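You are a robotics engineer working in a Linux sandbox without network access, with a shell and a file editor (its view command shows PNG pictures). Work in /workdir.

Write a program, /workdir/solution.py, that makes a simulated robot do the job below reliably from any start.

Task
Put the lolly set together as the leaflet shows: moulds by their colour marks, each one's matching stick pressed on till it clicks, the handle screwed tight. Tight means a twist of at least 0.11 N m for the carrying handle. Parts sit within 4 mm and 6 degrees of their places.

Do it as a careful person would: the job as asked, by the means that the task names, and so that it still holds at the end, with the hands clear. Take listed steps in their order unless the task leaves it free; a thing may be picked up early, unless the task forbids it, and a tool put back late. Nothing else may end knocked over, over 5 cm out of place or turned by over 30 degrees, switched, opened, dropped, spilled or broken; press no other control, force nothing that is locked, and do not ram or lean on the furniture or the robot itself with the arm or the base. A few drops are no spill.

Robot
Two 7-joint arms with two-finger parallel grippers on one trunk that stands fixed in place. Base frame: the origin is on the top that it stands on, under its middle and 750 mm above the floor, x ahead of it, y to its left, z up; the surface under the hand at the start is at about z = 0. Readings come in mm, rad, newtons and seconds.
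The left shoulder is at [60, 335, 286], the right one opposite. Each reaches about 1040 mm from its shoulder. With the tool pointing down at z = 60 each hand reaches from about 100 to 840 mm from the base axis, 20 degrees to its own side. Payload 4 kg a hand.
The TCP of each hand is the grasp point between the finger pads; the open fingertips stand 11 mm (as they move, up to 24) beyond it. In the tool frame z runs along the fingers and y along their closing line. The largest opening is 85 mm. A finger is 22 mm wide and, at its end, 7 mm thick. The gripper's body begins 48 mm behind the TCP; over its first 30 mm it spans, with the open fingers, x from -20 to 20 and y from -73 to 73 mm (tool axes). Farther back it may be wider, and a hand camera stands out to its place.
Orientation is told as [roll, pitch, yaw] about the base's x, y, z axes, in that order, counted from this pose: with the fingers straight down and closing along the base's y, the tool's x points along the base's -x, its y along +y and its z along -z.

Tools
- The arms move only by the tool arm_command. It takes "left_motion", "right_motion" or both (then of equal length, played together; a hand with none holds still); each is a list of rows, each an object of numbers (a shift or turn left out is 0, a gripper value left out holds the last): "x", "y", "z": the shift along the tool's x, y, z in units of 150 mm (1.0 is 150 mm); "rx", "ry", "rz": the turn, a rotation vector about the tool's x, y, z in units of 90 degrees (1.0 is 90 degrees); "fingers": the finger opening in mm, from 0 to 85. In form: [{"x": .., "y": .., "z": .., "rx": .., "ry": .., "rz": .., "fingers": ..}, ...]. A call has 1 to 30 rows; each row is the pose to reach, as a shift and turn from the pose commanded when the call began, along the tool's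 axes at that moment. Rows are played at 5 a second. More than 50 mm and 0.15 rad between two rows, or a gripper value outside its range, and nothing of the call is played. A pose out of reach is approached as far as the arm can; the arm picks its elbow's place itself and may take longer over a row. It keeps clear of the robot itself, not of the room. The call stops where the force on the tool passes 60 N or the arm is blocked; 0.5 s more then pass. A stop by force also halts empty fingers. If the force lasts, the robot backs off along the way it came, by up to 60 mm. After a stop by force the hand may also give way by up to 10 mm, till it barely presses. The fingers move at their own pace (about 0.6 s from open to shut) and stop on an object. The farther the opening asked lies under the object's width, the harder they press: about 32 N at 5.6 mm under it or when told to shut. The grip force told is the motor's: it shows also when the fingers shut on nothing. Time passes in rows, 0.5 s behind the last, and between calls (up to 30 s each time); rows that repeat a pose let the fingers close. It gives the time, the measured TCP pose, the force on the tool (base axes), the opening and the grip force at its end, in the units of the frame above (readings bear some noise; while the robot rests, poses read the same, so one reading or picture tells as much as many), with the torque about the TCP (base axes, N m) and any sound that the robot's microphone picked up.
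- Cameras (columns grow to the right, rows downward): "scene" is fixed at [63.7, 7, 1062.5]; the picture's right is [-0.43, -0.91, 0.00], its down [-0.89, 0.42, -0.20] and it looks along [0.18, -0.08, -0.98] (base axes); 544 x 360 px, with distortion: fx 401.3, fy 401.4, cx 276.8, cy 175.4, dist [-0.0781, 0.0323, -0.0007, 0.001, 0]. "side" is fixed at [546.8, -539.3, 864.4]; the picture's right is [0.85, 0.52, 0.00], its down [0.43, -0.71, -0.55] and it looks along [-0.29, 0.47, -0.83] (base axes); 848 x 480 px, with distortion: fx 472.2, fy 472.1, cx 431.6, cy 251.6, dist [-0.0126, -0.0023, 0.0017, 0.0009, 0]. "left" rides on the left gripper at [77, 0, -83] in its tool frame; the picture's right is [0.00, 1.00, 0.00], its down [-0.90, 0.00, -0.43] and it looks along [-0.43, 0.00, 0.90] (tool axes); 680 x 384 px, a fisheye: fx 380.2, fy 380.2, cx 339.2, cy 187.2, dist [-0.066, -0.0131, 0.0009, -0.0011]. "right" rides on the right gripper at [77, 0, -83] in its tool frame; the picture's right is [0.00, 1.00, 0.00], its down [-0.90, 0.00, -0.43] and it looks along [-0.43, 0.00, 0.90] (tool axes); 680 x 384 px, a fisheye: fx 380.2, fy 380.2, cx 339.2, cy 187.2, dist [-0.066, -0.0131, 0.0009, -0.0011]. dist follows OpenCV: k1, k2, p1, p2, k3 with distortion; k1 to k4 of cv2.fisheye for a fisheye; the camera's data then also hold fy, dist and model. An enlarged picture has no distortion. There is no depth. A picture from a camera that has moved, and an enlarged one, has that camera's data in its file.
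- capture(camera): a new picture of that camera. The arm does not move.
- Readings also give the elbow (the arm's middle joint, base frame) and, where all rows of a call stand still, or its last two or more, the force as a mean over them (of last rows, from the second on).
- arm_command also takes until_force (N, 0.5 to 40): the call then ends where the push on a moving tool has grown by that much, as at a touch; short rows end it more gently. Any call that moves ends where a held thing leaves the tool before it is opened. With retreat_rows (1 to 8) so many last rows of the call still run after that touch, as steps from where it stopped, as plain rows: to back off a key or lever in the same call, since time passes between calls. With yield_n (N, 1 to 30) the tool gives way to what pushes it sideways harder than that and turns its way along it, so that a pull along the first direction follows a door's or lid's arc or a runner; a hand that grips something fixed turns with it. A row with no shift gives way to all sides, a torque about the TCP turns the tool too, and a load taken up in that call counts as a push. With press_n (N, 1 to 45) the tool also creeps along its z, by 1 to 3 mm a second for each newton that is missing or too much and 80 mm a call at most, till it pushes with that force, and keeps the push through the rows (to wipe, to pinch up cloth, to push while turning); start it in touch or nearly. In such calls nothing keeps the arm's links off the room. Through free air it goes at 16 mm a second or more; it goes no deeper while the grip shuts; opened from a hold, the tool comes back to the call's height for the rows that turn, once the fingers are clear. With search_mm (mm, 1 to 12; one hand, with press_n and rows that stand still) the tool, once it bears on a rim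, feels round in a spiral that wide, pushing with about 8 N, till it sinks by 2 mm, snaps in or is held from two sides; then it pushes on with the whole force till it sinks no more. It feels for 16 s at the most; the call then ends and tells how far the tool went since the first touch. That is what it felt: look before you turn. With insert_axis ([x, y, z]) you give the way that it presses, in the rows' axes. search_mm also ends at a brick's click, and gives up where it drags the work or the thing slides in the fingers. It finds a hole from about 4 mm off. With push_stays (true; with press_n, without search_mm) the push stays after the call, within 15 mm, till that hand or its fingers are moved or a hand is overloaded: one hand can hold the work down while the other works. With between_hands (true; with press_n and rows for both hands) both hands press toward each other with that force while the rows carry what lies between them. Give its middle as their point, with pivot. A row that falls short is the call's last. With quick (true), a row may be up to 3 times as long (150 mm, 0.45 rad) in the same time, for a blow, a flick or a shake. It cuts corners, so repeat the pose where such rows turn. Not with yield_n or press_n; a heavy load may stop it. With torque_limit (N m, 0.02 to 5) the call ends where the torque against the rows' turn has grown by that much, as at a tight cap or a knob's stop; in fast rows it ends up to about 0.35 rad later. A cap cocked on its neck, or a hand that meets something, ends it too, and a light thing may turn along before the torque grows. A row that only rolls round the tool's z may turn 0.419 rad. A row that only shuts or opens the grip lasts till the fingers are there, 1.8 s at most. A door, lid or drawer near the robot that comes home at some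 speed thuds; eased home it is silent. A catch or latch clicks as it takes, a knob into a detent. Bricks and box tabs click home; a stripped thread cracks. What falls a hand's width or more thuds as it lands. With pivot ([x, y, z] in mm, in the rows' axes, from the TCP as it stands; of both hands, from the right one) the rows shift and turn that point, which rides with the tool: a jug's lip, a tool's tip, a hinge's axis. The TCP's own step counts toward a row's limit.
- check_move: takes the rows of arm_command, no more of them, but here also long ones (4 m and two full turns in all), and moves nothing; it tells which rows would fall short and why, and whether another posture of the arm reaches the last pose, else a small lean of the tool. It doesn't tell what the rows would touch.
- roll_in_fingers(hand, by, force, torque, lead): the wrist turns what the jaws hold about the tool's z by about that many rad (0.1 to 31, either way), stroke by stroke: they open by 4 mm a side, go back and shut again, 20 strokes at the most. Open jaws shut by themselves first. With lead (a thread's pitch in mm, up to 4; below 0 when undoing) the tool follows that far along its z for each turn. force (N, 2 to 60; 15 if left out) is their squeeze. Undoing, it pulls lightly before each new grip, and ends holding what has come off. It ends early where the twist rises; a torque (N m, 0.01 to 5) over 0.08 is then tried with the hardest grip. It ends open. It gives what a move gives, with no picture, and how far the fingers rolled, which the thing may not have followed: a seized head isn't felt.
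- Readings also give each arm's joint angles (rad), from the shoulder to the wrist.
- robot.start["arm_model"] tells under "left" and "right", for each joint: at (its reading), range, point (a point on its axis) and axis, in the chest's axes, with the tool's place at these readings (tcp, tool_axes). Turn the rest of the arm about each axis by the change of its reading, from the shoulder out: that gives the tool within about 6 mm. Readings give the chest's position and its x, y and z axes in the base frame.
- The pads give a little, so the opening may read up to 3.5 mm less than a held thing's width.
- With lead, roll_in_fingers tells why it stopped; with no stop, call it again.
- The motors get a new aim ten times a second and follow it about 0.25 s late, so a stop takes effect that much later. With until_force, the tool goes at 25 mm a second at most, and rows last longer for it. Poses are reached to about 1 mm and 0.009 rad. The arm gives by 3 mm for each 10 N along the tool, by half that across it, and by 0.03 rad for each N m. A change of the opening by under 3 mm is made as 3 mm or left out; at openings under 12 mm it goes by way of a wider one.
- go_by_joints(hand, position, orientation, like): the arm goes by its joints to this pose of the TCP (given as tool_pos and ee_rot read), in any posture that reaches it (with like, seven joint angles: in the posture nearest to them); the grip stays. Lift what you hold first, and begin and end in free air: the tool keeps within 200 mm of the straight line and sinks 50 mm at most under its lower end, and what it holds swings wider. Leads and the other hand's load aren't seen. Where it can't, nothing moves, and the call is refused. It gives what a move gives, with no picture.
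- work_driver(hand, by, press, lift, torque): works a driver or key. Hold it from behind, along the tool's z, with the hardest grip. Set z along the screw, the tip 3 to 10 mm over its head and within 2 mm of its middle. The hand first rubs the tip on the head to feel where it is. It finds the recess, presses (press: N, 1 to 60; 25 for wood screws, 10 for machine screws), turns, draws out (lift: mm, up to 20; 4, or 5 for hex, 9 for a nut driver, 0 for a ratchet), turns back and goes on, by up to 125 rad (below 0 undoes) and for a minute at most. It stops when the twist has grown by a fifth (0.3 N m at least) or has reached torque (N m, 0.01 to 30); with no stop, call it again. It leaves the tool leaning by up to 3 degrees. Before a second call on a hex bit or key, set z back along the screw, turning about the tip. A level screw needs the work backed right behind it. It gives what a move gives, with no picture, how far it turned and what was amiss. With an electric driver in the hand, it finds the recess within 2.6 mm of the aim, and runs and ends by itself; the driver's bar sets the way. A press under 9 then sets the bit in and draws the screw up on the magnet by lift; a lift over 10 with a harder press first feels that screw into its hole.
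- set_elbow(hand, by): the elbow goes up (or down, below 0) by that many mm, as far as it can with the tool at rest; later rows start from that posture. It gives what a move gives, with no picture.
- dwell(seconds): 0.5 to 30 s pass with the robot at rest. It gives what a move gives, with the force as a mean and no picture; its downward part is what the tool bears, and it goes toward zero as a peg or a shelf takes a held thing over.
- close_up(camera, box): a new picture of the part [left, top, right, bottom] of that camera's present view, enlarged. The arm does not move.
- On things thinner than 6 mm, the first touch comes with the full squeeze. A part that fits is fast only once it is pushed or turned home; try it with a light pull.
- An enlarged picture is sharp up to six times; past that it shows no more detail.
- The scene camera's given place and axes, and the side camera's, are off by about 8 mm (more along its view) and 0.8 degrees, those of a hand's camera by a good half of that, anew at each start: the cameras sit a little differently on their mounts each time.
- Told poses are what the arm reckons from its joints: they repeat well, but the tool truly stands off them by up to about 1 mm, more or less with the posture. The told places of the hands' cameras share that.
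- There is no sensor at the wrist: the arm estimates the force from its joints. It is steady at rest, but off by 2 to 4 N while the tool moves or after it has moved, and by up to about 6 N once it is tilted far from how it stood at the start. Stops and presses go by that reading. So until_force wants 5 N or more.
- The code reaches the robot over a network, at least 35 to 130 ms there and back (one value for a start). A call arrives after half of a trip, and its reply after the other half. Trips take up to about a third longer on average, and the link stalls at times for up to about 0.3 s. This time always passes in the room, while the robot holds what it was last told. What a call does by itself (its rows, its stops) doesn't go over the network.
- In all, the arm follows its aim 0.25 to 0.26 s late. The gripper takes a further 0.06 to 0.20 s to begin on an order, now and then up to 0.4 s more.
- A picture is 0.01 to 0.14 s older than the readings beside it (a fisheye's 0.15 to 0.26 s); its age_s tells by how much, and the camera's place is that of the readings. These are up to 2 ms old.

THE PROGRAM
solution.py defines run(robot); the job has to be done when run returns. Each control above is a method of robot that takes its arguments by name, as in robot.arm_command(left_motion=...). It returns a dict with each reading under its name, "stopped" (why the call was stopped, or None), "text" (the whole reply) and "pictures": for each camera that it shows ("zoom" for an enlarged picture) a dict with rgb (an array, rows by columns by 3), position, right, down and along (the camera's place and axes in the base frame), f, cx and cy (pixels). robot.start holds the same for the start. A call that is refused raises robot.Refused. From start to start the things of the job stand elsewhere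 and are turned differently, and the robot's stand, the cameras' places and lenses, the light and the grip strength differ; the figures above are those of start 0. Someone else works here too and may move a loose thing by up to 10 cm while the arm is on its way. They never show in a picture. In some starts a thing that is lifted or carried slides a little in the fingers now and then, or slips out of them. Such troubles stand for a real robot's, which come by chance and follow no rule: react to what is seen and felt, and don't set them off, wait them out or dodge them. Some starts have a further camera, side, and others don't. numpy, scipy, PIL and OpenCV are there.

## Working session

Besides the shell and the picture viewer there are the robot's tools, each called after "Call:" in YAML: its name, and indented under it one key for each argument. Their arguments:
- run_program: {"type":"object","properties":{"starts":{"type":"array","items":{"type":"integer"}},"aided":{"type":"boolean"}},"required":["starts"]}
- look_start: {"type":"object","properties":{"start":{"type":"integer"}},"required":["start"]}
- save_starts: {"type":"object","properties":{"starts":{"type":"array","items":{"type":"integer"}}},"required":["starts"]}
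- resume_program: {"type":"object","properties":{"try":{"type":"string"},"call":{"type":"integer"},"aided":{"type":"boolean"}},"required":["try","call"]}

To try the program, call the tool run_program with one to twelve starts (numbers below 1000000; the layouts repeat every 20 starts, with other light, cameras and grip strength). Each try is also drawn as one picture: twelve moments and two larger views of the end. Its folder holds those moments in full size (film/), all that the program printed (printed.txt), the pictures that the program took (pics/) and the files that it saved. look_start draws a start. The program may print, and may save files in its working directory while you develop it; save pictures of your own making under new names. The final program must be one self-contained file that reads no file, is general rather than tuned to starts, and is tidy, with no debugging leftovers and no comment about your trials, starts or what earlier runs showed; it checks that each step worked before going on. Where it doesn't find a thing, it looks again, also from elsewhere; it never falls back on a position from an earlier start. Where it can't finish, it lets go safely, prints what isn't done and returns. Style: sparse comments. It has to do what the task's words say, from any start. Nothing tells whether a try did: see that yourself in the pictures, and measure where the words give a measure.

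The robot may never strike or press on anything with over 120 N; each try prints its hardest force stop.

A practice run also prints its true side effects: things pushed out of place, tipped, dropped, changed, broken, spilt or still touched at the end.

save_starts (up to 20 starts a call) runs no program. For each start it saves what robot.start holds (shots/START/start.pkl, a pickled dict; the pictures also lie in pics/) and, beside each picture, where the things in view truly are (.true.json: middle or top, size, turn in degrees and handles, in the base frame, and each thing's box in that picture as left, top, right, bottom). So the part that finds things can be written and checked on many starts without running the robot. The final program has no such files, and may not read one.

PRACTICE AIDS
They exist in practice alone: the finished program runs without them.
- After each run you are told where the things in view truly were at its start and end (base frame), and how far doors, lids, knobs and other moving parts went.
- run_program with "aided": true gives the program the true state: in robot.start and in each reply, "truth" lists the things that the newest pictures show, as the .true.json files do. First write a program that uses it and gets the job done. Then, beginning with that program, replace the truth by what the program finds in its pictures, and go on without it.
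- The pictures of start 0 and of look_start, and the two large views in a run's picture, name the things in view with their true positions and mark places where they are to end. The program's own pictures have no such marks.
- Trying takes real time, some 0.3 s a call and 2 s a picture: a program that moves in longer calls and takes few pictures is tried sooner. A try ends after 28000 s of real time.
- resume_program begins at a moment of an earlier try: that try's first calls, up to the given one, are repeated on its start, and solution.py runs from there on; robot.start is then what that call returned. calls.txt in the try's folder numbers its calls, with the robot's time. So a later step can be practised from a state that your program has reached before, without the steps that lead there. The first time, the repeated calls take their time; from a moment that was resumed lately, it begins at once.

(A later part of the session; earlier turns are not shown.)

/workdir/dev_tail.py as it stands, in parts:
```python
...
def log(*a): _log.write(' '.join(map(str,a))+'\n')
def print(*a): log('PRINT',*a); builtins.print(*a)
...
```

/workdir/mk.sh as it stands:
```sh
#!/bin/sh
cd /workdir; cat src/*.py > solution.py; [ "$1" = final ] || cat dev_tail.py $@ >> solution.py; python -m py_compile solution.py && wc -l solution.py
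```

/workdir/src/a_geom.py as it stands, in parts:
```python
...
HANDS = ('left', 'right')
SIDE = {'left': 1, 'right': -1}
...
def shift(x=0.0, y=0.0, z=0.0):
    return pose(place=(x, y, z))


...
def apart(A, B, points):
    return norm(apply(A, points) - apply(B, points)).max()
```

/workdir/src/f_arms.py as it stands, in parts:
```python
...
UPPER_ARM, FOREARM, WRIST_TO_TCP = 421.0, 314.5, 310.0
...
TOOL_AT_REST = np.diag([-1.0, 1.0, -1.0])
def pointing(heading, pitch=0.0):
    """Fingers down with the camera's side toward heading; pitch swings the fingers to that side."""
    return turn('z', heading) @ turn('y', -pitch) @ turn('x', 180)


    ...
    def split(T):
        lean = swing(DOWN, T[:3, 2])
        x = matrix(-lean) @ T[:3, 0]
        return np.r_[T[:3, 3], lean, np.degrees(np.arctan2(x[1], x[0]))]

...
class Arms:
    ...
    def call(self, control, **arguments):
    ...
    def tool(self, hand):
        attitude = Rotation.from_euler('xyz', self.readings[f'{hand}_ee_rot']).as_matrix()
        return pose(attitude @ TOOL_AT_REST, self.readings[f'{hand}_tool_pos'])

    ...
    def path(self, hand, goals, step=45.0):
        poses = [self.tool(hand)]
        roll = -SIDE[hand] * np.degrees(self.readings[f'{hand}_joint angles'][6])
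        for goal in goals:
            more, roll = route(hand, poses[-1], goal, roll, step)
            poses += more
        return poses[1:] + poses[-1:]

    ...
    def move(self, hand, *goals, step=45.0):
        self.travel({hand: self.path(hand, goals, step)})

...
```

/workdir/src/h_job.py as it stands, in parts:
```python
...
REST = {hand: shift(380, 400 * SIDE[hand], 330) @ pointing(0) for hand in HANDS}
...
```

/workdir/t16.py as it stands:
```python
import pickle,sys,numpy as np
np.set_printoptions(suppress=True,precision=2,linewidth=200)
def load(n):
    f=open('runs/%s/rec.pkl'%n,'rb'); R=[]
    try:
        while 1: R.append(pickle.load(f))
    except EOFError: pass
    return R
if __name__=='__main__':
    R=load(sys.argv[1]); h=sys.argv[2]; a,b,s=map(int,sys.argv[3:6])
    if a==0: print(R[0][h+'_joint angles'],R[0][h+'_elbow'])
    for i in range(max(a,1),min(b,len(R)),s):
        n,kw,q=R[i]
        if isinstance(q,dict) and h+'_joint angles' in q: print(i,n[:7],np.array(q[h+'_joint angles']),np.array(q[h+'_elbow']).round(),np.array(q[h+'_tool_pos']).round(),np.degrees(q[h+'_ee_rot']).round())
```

```bash
cd /workdir && cat src/e_find.py
```

```text
# ---------------------------------------------------------------- finding the parts

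WORK_AREA = (-20, 680), (-790, 790)


def grid(*axes):
    return np.stack(np.meshgrid(*axes, indexing='ij'), -1)


def stray(shape, colour, T, views):
    """How much the colour goes on outside the shape, and how much other colours show inside it."""
    weights = np.random.default_rng(0).dirichlet(np.full(len(shape[0]), 0.1), 60)
    outside, inside = [np.zeros(1)], np.full(len(COLOURS), 1.0)
    for view in views:
        _, uv, normals, _ = outline(solid(shape), T, view)
        if len(uv):
            outside.append(sample(view.colour(colour), (uv + normals * (2 + 2 * view.scale(T[:3, 3])))[None])[0])
            inside += [sample(view.colour(name), view.project(apply(T, weights @ shape[0]))[None]).sum() for name in COLOURS]
    return 2 * np.concatenate(outside).mean() / 255 + max(0, 0.75 - inside[COLOURS.index(colour)] / inside.sum())


def nearest_views(views, point, count=4):
    seeing = [view for view in views if view.shows(point)[0]]
    return sorted(seeing, key=lambda view: norm(view.place[:3, 3] - point))[:count]


def evidence(view, colour, known):
    """Per pixel, how much speaks for a loose part of this colour; known things of the colour say nothing."""
    blank = 1 - view.clear
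    for piece in known:
        fill(blank, view.project(piece))
    blank = cv2.dilate(blank, np.ones((5, 5), np.uint8))
    others = np.max([view.colour(name) for name in COLOURS if name != colour], axis=0) / 255
    own = view.colour(colour) / 255
    return ((own - 0.4 * (1 - others * (1 - own))) * (1 - blank)).astype(np.float32)


def coloured_spots(views, maps):
    """Middles of the lumps of space that have the colour in nearly all views."""
    cells = grid(np.arange(*WORK_AREA[0], 7.0), np.arange(*WORK_AREA[1], 7.0), np.arange(6.0, 160, 9))
    votes = np.array([sample(m, view.project(cells).reshape(len(cells), -1, 2)) for view, m in zip(views, maps)])
    pro, contra = (votes > 0.15).sum(0), (votes < -0.15).sum(0)
    labels, count = ndimage.label(((pro >= 2) & (pro >= 1.5 * contra)).reshape(cells.shape[:3]), np.ones((3, 3, 3)))
    lumps = [cells[labels == k + 1] for k in range(count)]
    return [lump.mean(0) for lump in sorted(lumps, key=len, reverse=True)[:6] if len(lump) >= 10]


def match(shape, attitudes, spot, views, maps, keep=3):
    """The poses near spot whose silhouettes cover the most evidence."""
    middle = (np.vstack(shape).min(0) + np.vstack(shape).max(0)) / 2
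    places = spot + grid(*[np.arange(-28, 29, 3.5)] * 2, np.arange(-35, 36, 5.0)).reshape(-1, 3)
    crops = []
    for view, m in zip(views, maps):
        zoom, centre = 0.45 / view.scale(spot), view.project(spot)
        crop = sample(m, centre + (grid(*[np.arange(-50, 51)] * 2)[..., ::-1]) / zoom)
        crops.append((view, zoom, centre, crop, (view.project(places)[None] - centre) * zoom + 50))
    found = []
    for attitude in attitudes:
        T = attitude @ shift(*-middle)
        total = np.where(places[:, 2] + apply(T, np.vstack(shape))[:, 2].min() < -6, -1e6, 0.0)
        for view, zoom, centre, crop, where in crops:
            mask = np.zeros((65, 65), np.float32)
            for piece in shape:
                fill(mask, (view.project(apply(T, piece) + spot) - centre) * zoom * 0.96 + 32)
            total += sample(cv2.filter2D(crop, -1, mask, borderType=cv2.BORDER_CONSTANT), where)[0]
        found.append((total.max(), shift(*places[total.argmax()]) @ T))
    return [T for _, T in sorted(found, key=lambda f: -f[0])[:keep]]


def find_coloured(kind, colour, views, known):
    """The pose of a loose mould or stick, standing, leaning or lying; None if it is not in the views."""
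    maps = {view: evidence(view, colour, known) for view in views}
    spots = coloured_spots(views, list(maps.values()))
    standing = [turn('z', yaw) for yaw in range(0, 180, 12)]
    fallen = [turn('z', heading) @ turn('x', lean) @ turn('z', roll)
              for heading in range(0, 360, 15) for lean in (22, 45, 70, 90, 110) for roll in (0, 90)]
    whole, top, looks = (MOULD, MOULD, (colour, 'dark')) if kind == 'mould' else (STICK, STICK_TOP, colour)
    best = 0.4, None
    for shape, attitudes, keep, trust in ((top, standing, 2, ERECT), (whole, fallen, 6, LOOSE)):
        for spot in spots:
            near = nearest_views(views, spot)
            guesses = match(shape, attitudes, spot, near, [maps[view] for view in near], keep)
            near = [view.without(known) for view in near]
            for T in guesses:
                T = fit(shape, looks, T, near, trust=trust)[0]
                T, share = fit(shape, looks, T, near, reach=3, trust=trust)
                best = max(best, (share - stray(shape, colour, T, near), T), key=lambda b: b[0])
        if best[0] > 0.55:
            break
    return best[1]


def handle_guesses(view, level, count=4):
    """Scores, places and headings where a picture, laid flat at that level, shows a plain shaft with a knob."""
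    cell, half = 1.5, 210
    origin = view.on_level(np.array([view.rgb.shape[1::-1]]) * (0.5, 0.42), level)[0]
    steps = np.arange(-half, half + 1) * cell
    uv = view.project(origin + grid(steps, steps, [0.0])[:, :, 0].transpose(1, 0, 2))
    rgb = sample(cv2.GaussianBlur(view.rgb, (0, 0), 0.4 * cell * view.scale(origin)), uv)
    plain = sample(view.clear, uv) * ramp(np.ptp(rgb, axis=2) / (rgb.max(2) + 1), 0.3, 0.18) * ramp(rgb.max(2), 35, 60)
    layers = np.dstack([np.log(rgb[..., 2] + 25), plain]).astype(np.float32)

    def mean(image, length, width, x=0.0, y=0.0):
        blurred = cv2.blur(image, (int(length / cell) | 1, int(width / cell) | 1))
        return np.roll(blurred, (-round(x / cell), -round(y / cell)), (1, 0))

    found = []
    for heading in range(0, 180, 3):
        M = cv2.getRotationMatrix2D((half, half), heading, 1)
        light, grey = cv2.split(cv2.warpAffine(layers, M, layers.shape[:2]))
        gy, gx = map(abs, np.gradient(light))
        along = cv2.dilate(gy / (gy + 2 * gx + 0.015), np.ones((2, 1), np.uint8))
        across = cv2.dilate(gx / (gx + 2 * gy + 0.015), np.ones((1, 3), np.uint8))
        shaft = np.sqrt(abs(mean(along, 88, 1, y=-6) * mean(along, 88, 1, y=6))) * mean(grey * ramp(gx, 0.06, 0.02), 88, 5)
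        for way in (1, -1):
            knob = (mean(along, 15, 3, 58 * way, 15) + mean(along, 15, 3, 58 * way, -15) + mean(across, 1, 24, 68 * way)
                    + mean(across, 1, 7, 47 * way, 11) / 2 + mean(across, 1, 7, 47 * way, -11) / 2) / 4
            beyond = (mean(along, 24, 1, -74 * way, 6) + mean(along, 24, 1, -74 * way, -6)) / 2
            score = shaft * knob * mean(grey, 12, 22, 58 * way) * (1 - 0.7 * beyond)
            _, value, _, at = cv2.minMaxLoc(score)
            place = origin[:2] + (cv2.invertAffineTransform(M) @ (*at, 1) - half) * cell
            found.append((value, np.r_[place, level], heading + 90 - 90 * way, view))
    guesses = []
    for guess in sorted(found, key=lambda f: -f[0]):
        if len(guesses) < count and all(norm(guess[1] - g[1]) > 15 or abs(wrap(guess[2] - g[2])) > 15 for g in guesses):
            guesses.append(guess)
    return guesses


def plainness(T, views):
    """Share of the handle's middle line that looks evenly white or grey."""
    line, shares = apply(T, [(0, 0, z) for z in np.r_[14:98:3, 110:121:3]]), []
    for view in views:
        rgb = sample(view.rgb, view.project(line)[None])[0][view.shows(line)]
        if len(rgb) > 3:
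            even = abs(np.gradient(np.log(rgb[:, 2] + 25))) < 0.07
            shares.append(np.mean(even & (np.ptp(rgb, axis=1) < 0.25 * rgb.max(1)) & (rgb.max(1) > 45)))
    return np.mean(shares) if shares else 0.0


def lying_handles(guesses):
    for _, (x, y, _), heading, _ in guesses[:10]:
        for height, rise in ((11, 6), (16, 0), (16, 10), (21, 6)):
            yield shift(x, y, height) @ turn('z', heading) @ turn('y', 90 - rise) @ shift(z=-57.5)


def raised_handles(guesses):
    """Poses at any height and slope, from pairs of guesses whose lines of sight to the knob meet."""
    sights, found = [], []
    for score, place, heading, view in guesses:
        eye, way = view.place[:3, 3], turn('z', heading)[:3, 0]
        ray = place + 58 * way - eye
        sights.append((score, eye, ray / norm(ray), np.cross(ray, way) / norm(ray)))
    for (score, eye, ray, normal), (score2, eye2, ray2, normal2) in combinations(sights, 2):
        if ray @ ray2 > 0.98 or norm(eye - eye2) < 60:
            continue
        far, far2, miss = np.linalg.solve(np.c_[ray, -ray2, np.cross(ray, ray2) / norm(np.cross(ray, ray2))], eye2 - eye)
        knob, axis = (eye + far * ray + eye2 + far2 * ray2) / 2, np.cross(normal, normal2)
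        ahead = np.cross(normal, ray) + np.cross(normal2, ray2)
        axis = axis * np.sign(axis @ ahead) + 0.02 * ahead * (1, 1, 0)
        if abs(miss) < 10 and 0 < knob[2] < 200:
            found.append((score * score2, pose(matrix(swing((0, 0, 1), axis)), knob) @ shift(z=-115)))
    return [T for _, T in sorted(found, key=lambda f: -f[0])[:50]]


def unhidden(views, pieces, point):
    """The views, with those pieces blanked out that are nearer than the point."""
    return [view.without([piece for piece in pieces if view.scale(piece.mean(0)) > view.scale(point)]) for view in views]


def find_handle(views, furniture, pieces):
    best, guesses = (0.62, None), []
    for levels, poses in (((15,), lying_handles), ((70, 125), raised_handles)):
        guesses += [guess for view in views for level in levels for guess in handle_guesses(view, level)]
        for T in poses(sorted(guesses, key=lambda guess: -guess[0])):
            middle = apply(T, (0, 0, 70))
            near = unhidden(nearest_views(views, middle, 5), pieces, middle)
            if len(near) < 2:
                continue
            T = fit(HANDLE, 'plain', T, near, reach=4)[0]
            T, share = fit(HANDLE, 'plain', T, near, reach=2)
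            share *= plainness(T, near)
            ends = apply(T, [(0, 0, 5), (0, 0, 60), (0, 0, 115)])
            if share > best[0] and ends[:, 2].min() > -6 and np.median(distance(furniture, ends)) > 0:
                best = share, T
        if best[0] > 0.72:
            break
    return best[1]


# ---------------------------------------------------------------- everything else on the table

def edge_points(view, others):
    """Points in space on the edges of one picture, by matching small patches in the others."""
    light, *images = [np.log(each.rgb + 25) for each in (view, *others)]
    rise = norm(np.dstack(np.gradient(light, axis=(0, 1)))) * cv2.erode(view.clear, np.ones((9, 9), np.uint8), borderValue=0)
    size = min(rise.shape) // 4
    blocks = rise[:4 * size, :4 * size].reshape(size, 4, size, 4).swapaxes(1, 2).reshape(size, size, 16)
    row, column = np.nonzero(blocks.max(2) > 0.06)
    within = blocks.argmax(2)[row, column]
    uv = np.c_[4 * column + within % 4, 4 * row + within // 4].astype(float)
    if not len(uv):
        return np.zeros((0, 3))
    patch = grid([-3, -1, 1, 3], [-3, -1, 1, 3]).reshape(-1, 2).astype(np.float32)
    centring = np.kron(np.eye(len(patch)) - 1 / len(patch), np.eye(3)).astype(np.float32)

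    def signature(image, centres):
        values = sample(image, centres.astype(np.float32)[:, None] + patch).reshape(len(uv), -1) @ centring
        return values / (np.sqrt(np.einsum('ij,ij->i', values, values))[:, None] + 0.03)

    own, eye = signature(light, uv), view.place[2, 3]
    levels = eye - 1 / np.linspace(1 / (eye + 12), 1 / (eye - 270), 130)
    likeness = np.zeros((len(levels), len(uv)))
    for k, z in enumerate(levels):
        points = view.on_level(uv, z)
        each = [np.einsum('ij,ij->i', own, signature(image, other.project(points))) for other, image in zip(others, images)]
        likeness[k] = np.sort(each, axis=0)[-3:].mean(0)
    best = likeness.argmax(0)
    rival = np.where(abs(levels[:, None] - levels[best]) > 14, likeness, 0).max(0)
    sure = (likeness.max(0) > 0.7) & (likeness.max(0) > rival + 0.08)
    return view.on_level(uv[sure], levels[best[sure]])


def find_clutter(views, known):
    """Points on whatever else rises from the table: edges that several views agree on."""
    clouds = []
    for view in views:
        others = sorted(views, key=lambda other: apart(other.place, view.place, [(0, 0, -600), (0, 0, 600)]))
        clouds.append(edge_points(view.without([grown(piece, 2) for piece in known]), others[1:5]))
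    points = np.vstack(clouds)
    support = sum(cKDTree(cloud).query(points, distance_upper_bound=7)[0] < 7 for cloud in clouds if len(cloud))
    points = points[(support >= 3) & (points[:, 2] > BOARD + 10) & (distance(known, points) > 7)]
    return points[cKDTree(points).query_ball_point(points, 9, return_length=True) >= 10] - (0, 0, 2)


def find_boards(views):
    """The wooden boards that the parts were laid out on."""
    cells = grid(np.arange(*WORK_AREA[0], 2.0), np.arange(*WORK_AREA[1], 2.0), [BOARD])[:, :, 0]
    wood, bare = np.zeros((2, *cells.shape[:2]))
    for view in views:
        uv = view.project(cells)
        hue, sat, _ = cv2.split(cv2.cvtColor(sample(view.rgb, uv) / 255, cv2.COLOR_RGB2HSV))
        wood += sample(view.clear, uv) * ((abs(hue - 34) < 6) & (sat > 0.24) & (sat < 0.62))
        bare += sample(view.clear, uv) * (sat < 0.16)
    labels, count = ndimage.label(ndimage.binary_opening(wood > np.maximum(2 * bare, 1), np.ones((9, 9))))
    lumps = [cells[labels == k + 1] for k in range(count)]
    return [lump[ConvexHull(lump[:, :2]).vertices] for lump in lumps if len(lump) > 3000]
```

```bash
cd /workdir && cat pv.py; python pv.py 480 016_start10:112,115,122,126,132,135
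```

```text
from dev import *
# pv.py size run:n,n run:n
ims=[]
for a in sys.argv[2:]:
    r,ns=a.split(':'); R=Run(r)
    for n in ns.split(','):
        im=np.array(Image.open(R.pic[int(n)]).convert('RGB').resize((int(sys.argv[1]),)*2)); cv2.putText(im,r[9:]+':'+n,(3,14),0,.5,(255,255,0),1); ims.append(im)
save(ims,min(len(ims),1600//int(sys.argv[1])))
```

View /workdir/pics/m.png

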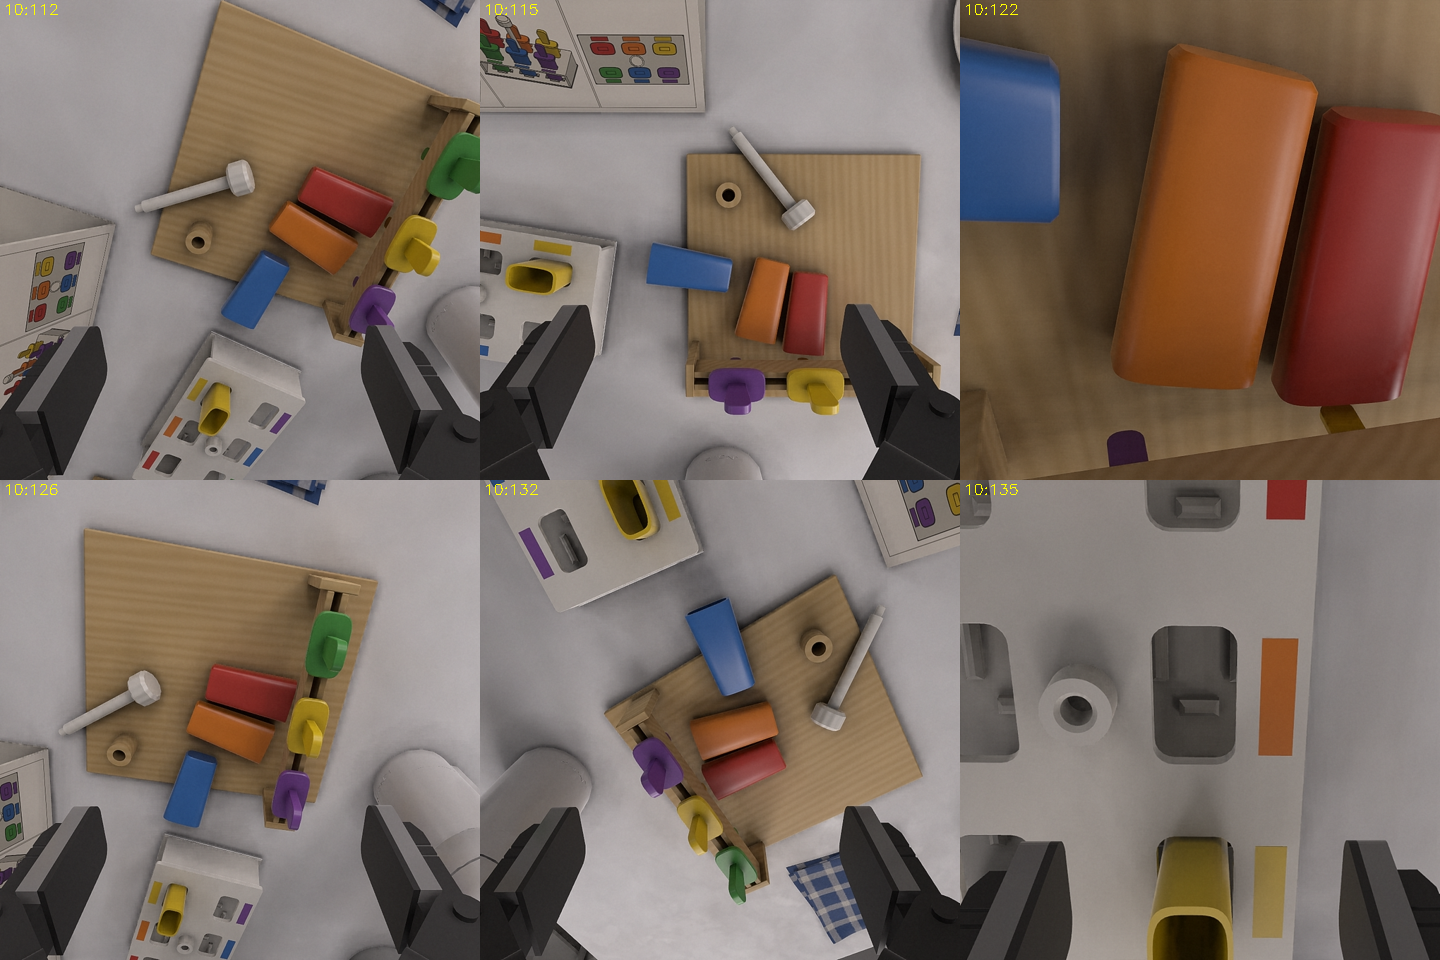

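```bash
cd /workdir && grep -n -A22 '^== red mould' runs/016_start12/log.txt | grep -v ' pic ' | sed -e 's/stopped in row//; s/ (\(left\|right\) hand)//; s/  */ /g; s/\.0\b//g' | cut -c1-170 | head -24; ./lg 016_start12 'DROP red stick' 34 | tail -14; python - <<'E'
import os; os.chdir('/workdir')
import sys; sys.path.insert(0,'.')
from t16 import *
def track(run,name):
    R=load(run); last=None
    for i in range(1,len(R)):
        q=R[i][2]
        if isinstance(q,dict):
            for t in q.get('truth') or []:
                if all(w in t['name'] for w in name.split()):
                    v=(tuple(t['centre']),t['yaw'],t['tilt'])
                    if last is None or np.abs(np.r_[v[0],v[1:]]-np.r_[last[0],last[1:]]).max()>1.5: print(run,name,i,v); last=v
track('016_start12','red mould'); track('016_start16','stand'); track('016_start16','yellow mould')
E
```

```text
154:== red mould
155- grip 0.6 right w23+26 lean10 z76 final1
156-#142 t243 right=10 [308.5, -322.6, 173.3] F[-2, 1, -3] g50/0 
157-#143 t244 right=3 until=10 [310, -321.9, 158.4] F[-1, -1, 2] g50/0 
159- look_at 3.2 q0.94 [ 308. -319.8 53.1] yaw 93.1 tilt 0 TRUE [309, -320, 53] yaw -87 tilt 0 
160-#145 t245 right=2 [308.2, -323, 142.9] F[0, -1, 0] g50/0 
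161-#146 t249 right=11 until=7 [308, -322, 101.8] F[1, -1, 0] g50/0 
162-#147 t250 right=2 [307.9, -322, 101.8] F[1, -1, 0] g23.5/28 
163-#148 t252 right=9 [308.4, -322.8, 176.9] F[1, -2, -3] g23.5/28 
164-#150 t256 right=16 [299.8, 78.3, 199.2] F[-1, -1, -2] g23.5/28 
166- look_in_hand True q0.95 [298.4 79.9 150.8] yaw 105.9 tilt 0.3 d[-0.4 -0.9 -0.3] r[-0.3 0.2 0. ] TRUE [299, 79, 150] yaw -74 tilt 0 
168- track_stand True q0.96 [286.5 5. 0. ] yaw 16.2 tilt 0 TRUE [287, 5, 35] yaw -74 tilt 0 
169-#153 t258 right=2 [299.8, 77.7, 198.2] F[1, 0, -2] g23.5/28 
170-#154 t263 right=16 until=8 [300, 77.2, 99.9] F[-1, 0, 0] g23.5/28 STOP 16: touch 
171-#155 t264 right=2 [300, 77.1, 99.8] F[-1, 0, 0] g32.8/0 
172-#156 t266 right=6 [300.1, 77.5, 160.6] F[-2, -1, -2] g32.8/0 
174- track_stand True q0.97 [286.6 5.1 0. ] yaw 16.2 tilt 0 TRUE [287, 5, 35] yaw -74 tilt 0 
175- find_in_seat [298.7 78.4 8. ] yaw 106 tilt 0 q1.00 [298.7 78.6 51.4] yaw 106 tilt 0.1 TRUE [299, 78, 51] yaw -74 tilt 0 
176-== purple mould
 look_at 1.7 q0.99 [303.3 62.5 103.9] yaw 107.8 tilt 28.6 TRUE [303, 63, 104] yaw -72 tilt 27 
#356 t585 left_=2 [307, 46.3, 181.9] F[0, 0, 2] g33.2/0 
#357 t589 left_=11 until=7 [307.5, 45.8, 139.6] F[0, 0, 1] g33.2/0 
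#358 t590 left_=2 [307.5, 45.8, 139.6] F[0, 0, 1] g8/28 
#359 t592 left_=9 [308, 45.1, 214.5] F[1, 0, -2] g8/27 
#361 t594 left_=6 [298.4, 81.8, 219.4] F[-2, 1, 0] g8/28 
#362 t596 left_=2 until=10 [298.5, 81.4, 205.9] F[0, 1, -1] g8/28 
 look_in_hand True q0.95 [298.6 79.8 166.8] yaw 106.1 tilt 0.3 d[-0.6 0.2 -0.6] r[-0. 0.2 -0. ] TRUE [299, 80, 167] yaw -74 tilt 2 
 track_stand True q0.96 [286.9 5.3 -0. ] yaw 16 tilt 0 TRUE [287, 5, 35] yaw -74 tilt 0 
#365 t597 left_=2 [298.9, 80.7, 205] F[-1, 1, 1] g8/28 
#366 t599 left_=10 until=8 [299.7, 80, 179.9] F[0, 1, 0] g8/28 STOP 8: touch 
PRINT the red stick missed its mould
#367 t601 left_=4 [299, 80.7, 209.7] F[-1, 2, -1] g8/27 
== red stick
016_start12 red mould 1 ((309.0, -320.0, 53.0), -87.0, 0)
016_start12 red mould 148 ((308.0, -321.0, 128.0), -87.0, 0)
016_start12 red mould 150 ((299.0, 79.0, 150.0), -74.0, 0)
016_start12 red mould 154 ((299.0, 78.0, 51.0), -74.0, 0)
016_start12 red mould 359 ((298.0, 80.0, 126.0), -74.0, 3)
016_start12 red mould 361 ((300.0, 77.0, 122.0), -76.0, 3)
016_start12 red mould 362 ((300.0, 76.0, 108.0), -76.0, 3)
016_start12 red mould 366 ((300.0, 79.0, 95.0), -75.0, 15)
016_start12 red mould 369 ((311.0, 92.0, 85.0), -65.0, 33)
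016_start12 red mould 377 ((299.0, 78.0, 54.0), -73.0, 14)
016_start16 stand 1 ((281.0, -64.0, 35.0), -81.0, 0)
016_start16 stand 85 ((228.0, -103.0, 35.0), -79.0, 0)
016_start16 stand 357 ((223.0, -108.0, 35.0), -82.0, 0)
016_start16 stand 378 ((221.0, -110.0, 35.0), -83.0, 0)
016_start16 yellow mould 1 ((396.0, 331.0, 53.0), -22.0, 0)
016_start16 yellow mould 62 ((394.0, 332.0, 127.0), -21.0, 1)
016_start16 yellow mould 66 ((352.0, 25.0, 43.0), -74.0, 1)
016_start16 yellow mould 87 ((350.0, 25.0, 118.0), -74.0, 1)
016_start16 yellow mould 89 ((337.0, -47.0, 150.0), -164.0, 1)
016_start16 yellow mould 90 ((323.0, -126.0, 150.0), 99.0, 1)
016_start16 yellow mould 94 ((272.0, -164.0, 150.0), 101.0, 0)
016_start16 yellow mould 98 ((273.0, -164.0, 51.0), 101.0, 1)
016_start16 yellow mould 356 ((270.0, -166.0, 51.0), 101.0, 0)
016_start16 yellow mould 357 ((265.0, -170.0, 51.0), 100.0, 0)
016_start16 yellow mould 378 ((261.0, -173.0, 51.0), 98.0, 0)
016_start16 yellow mould 698 ((261.0, -173.0, 51.0), 106.0, 0)
016_start16 yellow mould 719 ((260.0, -173.0, 53.0), 102.0, 10)
```

```bash
cd /workdir && ./lg 016_start16 'DROP yellow mould' 26 | cut -c1-150; echo ......; ./lg 016_start16 '^#351 ' 16| cut -c1-170;  echo ......; ./lg 016_start16 '^#690 ' 44| cut -c1-170
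```

```text
DROP yellow mould [336.3 -43.4 199.7]
#67 t115 left_=2 [336.8, -42.6, 200.4] F[0, 2, 0] g0/34 
PRINT test drop of yellow mould
#68 t116 left_=2 [336.8, -42.7, 200.4] F[0, 2, 0] g8/0 
== yellow mould
#70 t119 left_=13 [380.6, 400.7, 328.8] F[1, -1, -2] g8/0 
#72 t122 right=11 [420.6, -78.8, 306.6] F[0, 0, 0] g85.2/0 
#75 t126 right=14 [331.8, -49.2, 304.6] F[1, -1, -2] g85.2/0 
#78 t130 right=14 [296, 39.8, 309] F[0, 0, -1] g85.2/0 
 track_stand True q0.99 [280.6 -64.6 0. ] yaw 8.8 tilt 0 TRUE [281, -64, 35] yaw -81 tilt 0 
 find_in_seat None q0.06 None TRUE [351, 25, 43] yaw -74 tilt 0 
 search yellow mould q0.19 [350.6 24.6 42.5] yaw 105 tilt 0 
 grip 0.2 right w23+26 lean0 z76 final1
#81 t133 right=6 [351, 24.9, 160.4] F[1, 1, 0] g49.2/0 
#82 t134 right=2 until=10 [350.6, 24.6, 151.4] F[0, 0, 2] g49.2/0 
 look_at 0.8 q0.97 [351. 24.6 43. ] yaw 105.8 tilt 0 TRUE [351, 25, 43] yaw -74 tilt 0 
#84 t135 right=2 [350.6, 24.5, 133.7] F[1, 1, 0] g49.2/0 
#85 t138 right=11 until=7 [351.7, 24.6, 91.3] F[0, 1, 0] g49.2/0 
#86 t140 right=2 [351.7, 24.6, 91.5] F[0, 1, 0] g23.6/43 
#87 t142 right=9 [350.7, 25.1, 166.5] F[2, -1, -1] g23.6/42 
#89 t146 right=14 [337.1, -47.7, 199.1] F[0, 1, 1] g23.6/43 
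#90 t149 right=14 [322.1, -126.5, 199] F[1, 1, 1] g23.6/43 
......
 look_at 1.6 q0.74 [ 208.8 -176.9 87.1] yaw 101.6 tilt 0 TRUE [209, -176, 87] yaw -79 tilt 1 
#352 t579 right=2 [209, -174.9, 167.8] F[0, 0, 2] g32.8/0 
#353 t582 right=11 until=7 [208, -174.4, 126.7] F[0, 2, 3] g32.8/0 
#354 t584 right=2 [208.1, -174.4, 126.7] F[0, 2, 3] g8/43 
#355 t585 right=6 until=16 [208.5, -174.1, 126.3] F[0, 1, 6] g8/43 STOP 5: touch 
#356 t602 right=5 press=20 inser=[0.17509277691431824, 0.0019691025641306453, 0.9845499693299089] searc=5 [204.6, -175.1, 126.3] F[6, 0, 10] g8/42 the right tool went sin
#357 t619 right=5 press=32 inser=[0.18198029444441768, -0.018681617316040178, 0.9831246968764338] searc=5 [198.7, -176.2, 126.1] F[3, -2, 8] g8/43 the right tool went sin
#358 t621 right=2 [198.7, -176.5, 126.3] F[-1, 0, 2] g23.6/0 
#359 t622 right=5 [197.8, -174.7, 183.8] F[0, 0, 2] g23.6/0 
PRINT the purple stick is not fast yet
#360 t623 right=3 [197.4, -174.3, 209.5] F[-1, 1, 1] g23.6/0 
== purple stick
#362 t629 right=20 [284.1, -214.1, 309.3] F[-1, 1, 2] g84.8/0 
#365 t632 right=14 [193.9, -185.2, 303.9] F[2, 2, 1] g84.8/0 
......
#690 t1222 left_=21 [389.2, -110, 246.7] F[0, 0, -2] g30.8/42 
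#692 t1227 right=20 [390.6, -299, 298.6] F[2, 2, 0] g85.2/0 
#696 t1232 right=20 [379.2, -450.3, 330.6] F[-1, 0, 2] g85.2/0 
 show q0.98 [ 389.6 -110.4 181.2] yaw -0.1 tilt 0.1 d[-0.1 0.5 -0.9] r[-0.1 -0.2 0. ] TRUE [389, -110, 180] yaw -1 tilt 0 
#698 t1234 left_=7 [312.5, -109.8, 279.8] F[-1, -1, -2] g46.4/0 heard: thud
DROP handle [ 312.5 -109.8 279.8]
#699 t1235 left_=2 [313.6, -110.1, 281] F[0, -1, -2] g0/33 
PRINT test drop of handle
#700 t1236 left_=2 [313.6, -110.1, 281] F[0, -1, -2] g8/0 
== handle
#702 t1240 left_=14 [378.7, 400, 330.4] F[1, 0, -1] g8/0 
#704 t1243 right=9 [393.3, -153.6, 308.3] F[2, 0, 0] g85.2/0 
#707 t1247 right=14 [307.8, -116.3, 303.9] F[1, 0, -1] g85.2/0 
#710 t1250 right=14 [279.8, -25.1, 308.3] F[1, 0, 1] g85.2/0 
 track_stand True q0.72 [ 220. -110.5 0. ] yaw 6.9 tilt 0 TRUE [221, -110, 35] yaw -83 tilt 0 
 find_in_seat None q0.61 None TRUE [314, -126, 41] yaw -55 tilt 52 
 search handle q0.52 [ 313.3 -126.6 41. ] yaw 39 tilt 51.5 cpu9
 grip 5.4 right w12+26 lean9 z46 final0
#713 t1263 right=13 [325.5, -117.1, 205.6] F[0, 1, 2] g37.6/0 
#714 t1268 right=10 until=10 [325, -117.2, 104.7] F[0, 3, 2] g37.6/0 
 look_at 4.7 q0.98 [ 315. -125.5 42.7] yaw 39 tilt 49.4 TRUE [314, -126, 41] yaw -55 tilt 52 
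#716 t1269 right=2 [326.9, -115.6, 88.7] F[0, 1, 2] g37.6/0 
#717 t1272 right=11 until=7 [326.4, -116.1, 47.3] F[2, 1, 2] g37.6/0 
#718 t1274 right=2 [326.4, -116.1, 47.3] F[2, 1, 3] g12/43 
#719 t1276 right=9 [327.3, -115.9, 121.7] F[1, 0, 1] g12/43 
#721 t1279 right=10 [390.2, -109.3, 184.1] F[1, 0, 1] g12/43 
#723 t1284 left_=20 [362.6, 79.6, 288] F[-1, 0, 1] g85.2/0 
#727 t1289 left_=20 [380.7, 400.6, 329.1] F[0, -1, -2] g85.2/0 
 show q0.88 [ 374.7 -110.7 173.5] yaw 0.2 tilt 62.4 d[-1.6 1.4 2.6] r[-0.2 2. 0.2] TRUE [375, -109, 175] yaw -93 tilt 63 
#729 t1294 right=18 [390.2, -117.4, 178.3] F[2, 2, 1] g12/43 
#730 t1295 right=2 until=10 [390.1, -117.5, 176] F[3, 2, -1] g12/43 
#732 t1300 left_=18 [387.4, 1.9, 341.3] F[0, 0, -2] g52/0 
#733 t1301 left_=5 [388.7, -40.5, 270.8] F[-2, -1, -2] g52/0 
#735 t1302 left_=2 [389.4, -46.9, 262.3] F[-2, -2, -2] g52/0 
#736 t1305 left_=10 until=7 [389.9, -65.8, 232.7] F[-1, 0, -4] g52/0 
#737 t1307 left_=2 [390, -65.7, 232.9] F[-1, 0, -3] g31.6/42 
```

```bash
cd /workdir && ./lg 016_start14 'DROP yellow stick' 32 | cut -c1-150; echo ......; ./lg 016_start12 '^#740 ' 28| cut -c1-150;  echo ......; ./lg 016_start12 '^#791 ' 12| cut -c1-170; grep -h PRINT runs/016_start1[024]/log.txt runs/016_start16/log.txt | sort | uniq -c | sort -rn | head -30
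```

```text
DROP yellow stick [ 303.9 -143.6 209.8]
#225 t373 right=2 [303.8, -143.4, 209.7] F[-1, -1, 0] g0/20 
PRINT test drop of yellow stick
#226 t374 right=2 [303.8, -143.4, 209.7] F[-1, -1, 0] g8/0 
== yellow stick
#228 t377 right=5 [380.5, -192.6, 308.6] F[0, 1, -1] g85.2/0 
#231 t380 right=14 [297.7, -148.2, 303.9] F[2, -1, 0] g85.2/0 
#234 t384 right=14 [276.2, -56.9, 309.1] F[0, 0, 1] g85.2/0 
 track_stand True q0.95 [312.1 5.7 0. ] yaw -1.6 tilt 0 TRUE [313, 5, 35] yaw -92 tilt 0 
 find_in_seat None q0.08 None TRUE [44, -115, 18] yaw -118 tilt 105 
 search yellow stick q0.18 [ 41.5 -115. 17.9] yaw 62.9 tilt 104.6 
 grip 4.7 left w12+26 lean5 z-24 final0
#237 t390 right=16 [379.3, -447.4, 330.5] F[0, 1, 0] g85.2/0 
#239 t394 left_=15 [203.7, 145.8, 266.6] F[0, 2, 0] g38/0 
#240 t398 left_=15 [29.6, -107.9, 204.9] F[1, 0, 1] g38/0 
#241 t403 left_=10 until=10 [28.7, -107.2, 98.7] F[-2, 2, 3] g38/0 
 look_at 2.9 q0.99 [ 43.7 -114.7 18. ] yaw 62.3 tilt 105.8 TRUE [44, -115, 18] yaw -118 tilt 105 
#243 t404 left_=2 [30.9, -107.6, 80.6] F[-1, 0, 1] g38/0 
#244 t407 left_=11 until=7 [30.7, -107.8, 38.6] F[0, 0, 2] g38/0 
#245 t408 left_=2 [30.7, -107.7, 38.5] F[0, 0, 2] g12/24 
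#246 t411 left_=9 [30.6, -107.8, 113.9] F[0, 0, -2] g12/24 
#248 t413 right=7 [378.6, -670.3, 329.4] F[-1, 0, 0] g85.2/0 
#249 CHECK left hand would fall short: row 16, 17 (row 16: joint 4 at its end (1 is at the shoulder); short by 26 mm and 0.227 rad; no clear posture r
#250 CHECK left hand would fall short: row 18, 19, 20, 21 (row 18: joint 4 at its end (1 is at the shoulder); short by 9 mm and 0.122 rad; no clear po
 show EXC q0.99 [ 43.7 -114.5 93.3] yaw 62.5 tilt 105.9 d[-0. -0. 0.] r[0. 0. 0.] TRUE [44, -115, 18] yaw -118 tilt 105 
PRINT the left arm cannot get there
#251 t415 left_=8 [30.4, -107.7, 209.6] F[0, 1, -1] g12/24 
== yellow stick
#252 CHECK left hand would fall short: row 15, 16 (row 15: joint 4 at its end (1 is at the shoulder); short by 26 mm and 0.227 rad; no clear posture r
......
#740 t1273 left_=10 [330.9, -37.9, 288.4] F[-1, 2, 0] g34/0 
#742 t1277 left_=18 [381, 399.9, 331.5] F[-2, 0, 0] g34/0 
#744 t1281 right=18 [330.6, -221.2, 204.1] F[0, -2, 0] g8/28 
#745 t1285 right=17 [330.5, -210.4, 208.7] F[0, -1, -3] g8/28 
#747 t1290 left_=20 [331.2, -21.5, 282.1] F[-3, 2, -1] g85.2/0 
#751 t1295 left_=20 [379, 400.7, 329.6] F[-2, 1, 0] g85.2/0 
 show q0.98 [ 329.2 -209.5 170.9] yaw -0 tilt 0.7 d[-1.7 -0.8 0. ] r[-0.3 0.7 0. ] TRUE [330, -210, 172] yaw -180 tilt 1 
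#752 CHECK right hand would fall short: row 11, 12, 13, 14, 15, 16, 17 (row 11: joint 1 at its end (1 is at the shoulder); short by 23 mm and 0.14 rad
#753 CHECK right hand would fall short: row 13, 14, 15, 16, 17, 18, 19, 20, 21, 22, 23 (row 13: joint 1 at its end (1 is at the shoulder); short by 19
PRINT the right arm cannot get there
== green stick
#755 t1297 right=3 [330.3, -210.3, 208.6] F[0, -1, -3] g8/28 
#757 t1302 left_=20 [330.1, -21.2, 283.3] F[-2, 3, -1] g85.2/0 
#761 t1307 left_=20 [380.2, 400.2, 329.1] F[-1, 0, 0] g85.2/0 
 show q0.97 [ 329.6 -209.6 171.3] yaw -0.1 tilt 0.6 d[ 0.5 -0.1 -0.4] r[-0.1 -0.1 0.1] TRUE [330, -210, 172] yaw -180 tilt 1 
#762 CHECK right hand would fall short: row 10, 11, 12, 13, 14, 15, 16, 17 (row 10: joint 1 at its end (1 is at the shoulder); short by 4 mm and 0.017
#763 CHECK right hand would fall short: row 13, 14, 15, 16, 17, 18, 19, 20, 21, 22, 23 (row 13: joint 1 at its end (1 is at the shoulder); short by 20
PRINT the right arm cannot get there
#765 t1308 right=3 [329.7, -209.4, 208.8] F[0, -2, -2] g8/28 
#766 t1314 right=20 until=6 [329.5, -210, 100.1] F[1, 0, 1] g8/28 STOP 16: touch 
#767 t1316 right=2 [329.5, -210, 100.1] F[1, 0, 1] g24/0 
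#768 t1317 right=6 [329.8, -210, 160.1] F[0, 2, -4] g24/0 
 set_down q0.97 None TRUE [330, -210, 172] yaw -180 tilt 1 
== green stick
#770 t1320 right=8 [391.7, -273.8, 309.6] F[-1, 2, -3] g85.2/0 
......
#791 t1346 left_=14 [324.9, 82.1, 308.6] F[-1, 1, -1] g85.2/0 
 track_stand True q0.87 [286.6 5.7 -0. ] yaw 16 tilt 0 TRUE [287, 5, 35] yaw -74 tilt 0 
 find_in_seat None q0.08 None TRUE [277, -214, 38] yaw 15 tilt 113 
 search green stick q0.08 None 
#794 t1349 left_=10 [379.6, 400.3, 329.2] F[-3, 2, -1] g85.2/0 
#796 t1350 right=3 [379.8, -399.8, 330.1] F[1, 1, -2] g85.2/0 
#797 t1353 left_=11 right=11 [277.7, 531.8, 459.6] F[-1, 0, -2] g85.2/0 [313, -170.2, 415.4] F[-1, 1, 0] g85.2/0 left hand out of reach, approached as far as the arm can:
PRINT the arm did not get through: out of reach
== green stick
#799 t1356 right=8 [379.3, -398.7, 329.8] F[-1, -1, 0] g85.2/0 
#801 t1358 left_=7 [379.7, 401, 328.9] F[-2, 1, 1] g85.2/0 
#803 t1359 right=3 [380.4, -399.3, 329.9] F[0, 0, -1] g85.2/0 
     49 PRINT the left arm cannot get there
      9 PRINT the red stick missed its mould
      6 PRINT the right arm cannot get there
      5 PRINT there is no way to get at the red stick
      5 PRINT the orange mould is no longer where it was
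      4 PRINT the arm did not get through: out of reach
      4 PRINT test drop of yellow mould
      3 PRINT test drop of purple stick
      2 PRINT the yellow stick is no longer where it was
      2 PRINT the purple stick is not fast yet
      2 PRINT the blue mould is no longer where it was
      2 PRINT test drop of yellow stick
      2 PRINT test drop of red stick
      2 PRINT test drop of purple mould
      2 PRINT test drop of orange mould
      2 PRINT test drop of handle
      2 PRINT test drop of green stick
      2 PRINT test drop of blue stick
      1 PRINT the yellow stick was not found
      1 PRINT the red stick is no longer where it was
      1 PRINT the hand met something on its way down
      1 PRINT the green stick is no longer where it was
      1 PRINT the fingers did not get hold of the handle
      1 PRINT test drop of red mould
      1 PRINT test drop of orange stick
      1 PRINT test drop of green mould
      1 PRINT The lolly set is put together.
      1 PRINT Not done: yellow stick
      1 PRINT Not done: red stick
      1 PRINT Not done: blue mould, green mould, red stick, blue stick, green stick, handle
```

```bash
cd /workdir && cat > x_unw.py <<'E'
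def _run(robot):
    a=Arms(robot); np.set_printoptions(precision=2)
    def gj(h,T,like):
        t=a.readings['time']
        try:
            r=a.call('go_by_joints',hand=h,position=T[:3,3].tolist(),orientation=Rotation.from_matrix(T[:3,:3]@TOOL_AT_REST).as_euler('xyz').tolist(),like=list(like))
            print(h,like,'->',np.array(r[h+'_joint angles']),np.round(r[h+'_elbow']),'dt %.1f'%(r['time']-t),r['stopped'],'err %.1f'%apart(a.tool(h),T,np.eye(3)*100))
        except Setback as e: print(h,like,e)
    for h in HANDS:
        a.move(h,REST[h])
    for h in HANDS:
        for like in ((3,0.1,3,1.7,0,1.3,0),(2.9,-0.8,1.1,1.8,0.7,1.7,-0.8),(-2.9,-0.1,2.9,1.7,3,-1.3,3),(-2.9,0.9,-2.9,1.7,-2,-1.3,-3)):
            gj(h,REST[h],like); gj(h,REST[h],(0,0.1,0,1.7,0,1.3,0))
    print(a.readings['text'])
E
./mk.sh x_unw.py
```

```text
1700 solution.py
```

Call:
run_program:
  starts: [0]
  aided: true

```text
start 0: the program ran to its end; ended at 93 s after 20 calls; force stops 0; side effects: none; picture: runs/017_start0/film.png
truly, at the start (base frame, mm): lolly stand middle [295.0, -62.0, 35.0], turned -90.0 degrees; red lolly mould middle [316.0, -367.0, 53.0], turned -89.0 degrees; orange lolly mould middle [395.0, -423.0, 53.0], turned -33.0 degrees; yellow lolly mould middle [385.0, 278.0, 53.0], turned -163.0 degrees; green lolly mould middle [374.0, 150.0, 53.0], turned 96.0 degrees; blue lolly mould middle [299.0, -210.0, 37.0], turned 1.0 degrees; purple lolly mould middle [321.0, 255.0, 53.0], turned -89.0 degrees; red lolly stick middle [229.0, 181.0, 75.0], turned -89.0 degrees; orange lolly stick middle [228.0, 253.0, 75.0], turned -89.0 degrees; yellow lolly stick middle [223.0, -369.0, 75.0], turned -89.0 degrees; green lolly stick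 middle [224.0, -441.0, 75.0], turned -89.0 degrees; blue lolly stick middle [227.0, 325.0, 75.0], turned -89.0 degrees; purple lolly stick middle [222.0, -297.0, 75.0], turned -89.0 degrees; carrying handle middle [428.0, -192.0, 15.0], turned 91.0 degrees; lid middle [550.0, 240.0, 201.0], turned -78.0 degrees; almond drink carton middle [550.0, 240.0, 102.0], turned -78.0 degrees
truly, at the end (base frame, mm): lolly stand middle [295.0, -62.0, 35.0], turned -90.0 degrees; red lolly mould middle [316.0, -367.0, 53.0], turned -89.0 degrees; orange lolly mould middle [395.0, -423.0, 53.0], turned -33.0 degrees; yellow lolly mould middle [385.0, 278.0, 53.0], turned -163.0 degrees; green lolly mould middle [374.0, 150.0, 53.0], turned 96.0 degrees; blue lolly mould middle [299.0, -210.0, 37.0], turned 1.0 degrees; purple lolly mould middle [321.0, 255.0, 53.0], turned -89.0 degrees; red lolly stick middle [229.0, 181.0, 75.0], turned -89.0 degrees; orange lolly stick middle [228.0, 253.0, 75.0], turned -89.0 degrees; yellow lolly stick middle [223.0, -369.0, 75.0], turned -89.0 degrees; green lolly stick middle [224.0, -441.0, 75.0], turned -89.0 degrees; blue lolly stick middle [227.0, 325.0, 75.0], turned -89.0 degrees; purple lolly stick middle [222.0, -297.0, 75.0], turned -89.0 degrees; carrying handle middle [428.0, -192.0, 15.0], turned 91.0 degrees; lid middle [550.0, 240.0, 201.0], turned -78.0 degrees; lid middle [600.0, 380.0, 109.0], turned -82.0 degrees
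, 0, 1.3, 0) -> [-0.08  0.04  0.14  1.74 -0.    1.35  0.22] [ 78. 337. 706.] dt 2.9 None err 0.5
left (2.9, -0.8, 1.1, 1.8, 0.7, 1.7, -0.8) -> [ 1.98 -0.95  1.    1.76  0.81  1.9  -0.92] [203. 638. 534.] dt 6.1 None err 0.8
left (0, 0.1, 0, 1.7, 0, 1.3, 0) -> [ 0.01  0.04  0.24  1.75 -0.01  1.35  0.23] [ 78. 335. 706.] dt 6.1 None err 1.0
left (-2.9, -0.1, 2.9, 1.7, 3, -1.3, 3) -> [-0.21  0.04  0.01  1.74 -0.    1.35  0.22] [ 77. 339. 706.] dt 1.5 None err 0.6
left (0, 0.1, 0, 1.7, 0, 1.3, 0) -> [-0.21  0.04  0.01  1.74 -0.    1.35  0.22] [ 77. 339. 706.] dt 1.1 None err 0.7
left (-2.9, 0.9, -2.9, 1.7, -2, -1.3, -3) go_by_joints was refused: it found no way there; nothing moved
left (0, 0.1, 0, 1.7, 0, 1.3, 0) -> [-0.21  0.04  0.01  1.74 -0.    1.35  0.22] [ 77. 339. 706.] dt 0.8 None err 0.7
right (3, 0.1, 3, 1.7, 0, 1.3, 0) -> [ 2.58 -0.04  2.87  1.75  0.01  1.35  0.28] [  82. -323.  706.] dt 4.4 None err 0.8
right (0, 0.1, 0, 1.7, 0, 1.3, 0) -> [ 1.9  -0.04  2.13  1.76  0.04  1.35  0.22] [  79. -338.  706.] dt 7.8 None err 0.8
right (2.9, -0.8, 1.1, 1.8, 0.7, 1.7, -0.8) -> [ 1.79 -0.05  2.01  1.76  0.05  1.36  0.21] [  78. -343.  706.] dt 1.1 None err 0.9
right (0, 0.1, 0, 1.7, 0, 1.3, 0) -> [ 1.91 -0.05  2.14  1.76  0.04  1.36  0.23] [  79. -339.  706.] dt 5.6 None err 0.6
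right (-2.9, -0.1, 2.9, 1.7, 3, -1.3, 3) -> [-0.21  0.05  0.01  1.74  0.    1.36  0.22] [  79. -340.  706.] dt 6.3 None err 0.9
right (0, 0.1, 0, 1.7, 0, 1.3, 0) -> [-0.21  0.05  0.01  1.74  0.    1.36  0.22] [  79. -340.  706.] dt 1.1 None err 0.9
right (-2.9, 0.9, -2.9, 1.7, -2, -1.3, -3) -> [-1.16  0.13 -1.04  1.72 -3.03 -1.36 -3.05] [  71. -377.  704.] dt 11.3 None err 0.9
right (0, 0.1, 0, 1.7, 0, 1.3, 0) -> [-0.17  0.05  0.06  1.74 -0.01  1.36  0.22] [  80. -339.  706.] dt 16.7 None err 0.8
time: 93.2
left_tool_pos: [379.6, 400.0, 330.0]
left_ee_rot: [0.0, 0.004, -3.14]
left_contact_force: [1.2, 1.9, -1.5]
left_ft_torque: [-0.2, 0.0, 0.06]
left_finger_gap: 85.0
left_grip_force: 0.1
left_joint angles: [-0.206, 0.044, 0.014, 1.74, -0.002, 1.353, 0.218]
left_elbow: [77.0, 338.9, 706.1]
right_tool_pos: [380.0, -400.3, 329.7]
right_ee_rot: [-0.002, -0.002, 3.138]
right_contact_force: [0.3, 1.7, 1.3]
right_ft_torque: [-0.38, 0.18, 0.04]
right_finger_gap: 85.0
right_grip_force: 0.0
right_joint angles: [-0.168, 0.049, 0.058, 1.737, -0.005, 1.36, 0.222]
right_elbow: [80.0, -339.1, 706.1]
chest position: [-0.1, -0.1, 285.9]
chest axes: [[1.0, 0.0, 0.0], [0.0, 1.0, 0.0], [0.0, 0.0, 1.0]]
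```

```bash
cd /workdir && cat > x_unw.py <<'E'
def _run(robot):
    a=Arms(robot); np.set_printoptions(precision=2)
    def gj(h,T,like):
        t=a.readings['time']
        try:
            r=a.call('go_by_joints',hand=h,position=T[:3,3].tolist(),orientation=Rotation.from_matrix(T[:3,:3]@TOOL_AT_REST).as_euler('xyz').tolist(),like=list(like))
            log('GJ',h,np.array(like),'->',np.array(r[h+'_joint angles']),'dt %.1f'%(r['time']-t),r['stopped'],'err %.1f'%apart(a.tool(h),T,np.eye(3)*100))
        except Setback as e: log('GJ',h,like,e)
    for h in HANDS:
        a.move(h,REST[h])
    for y in (400,560):
      for h in HANDS:
        az=np.arctan2(y-331,320); r=np.hypot(320,y-331); hh=354; d=np.hypot(r,hh); U,F=UPPER_ARM,FOREARM
        q4=np.pi-np.arccos((U*U+F*F-d*d)/(2*U*F)); q2=np.arctan2(r,hh)-np.arccos((U*U+d*d-F*F)/(2*U*d))
        T=shift(380,y*SIDE[h],330)@pointing(0); can=(-az,q2,0,q4,0,np.pi-q2-q4,az)
        for like in ((2.8-az,-q2,2.8,q4,0,can[5],az),(2,-0.9,1.1,1.8,0.7,1.7,-0.8),(-2.4-az,-q2,-2.4,q4,0,can[5],az),(2.5-az,-q2,2.5,q4,-3,-can[5],az-3)):
            gj(h,T,like); gj(h,T,can)
E
./mk.sh x_unw.py
```

```text
1703 solution.py
```

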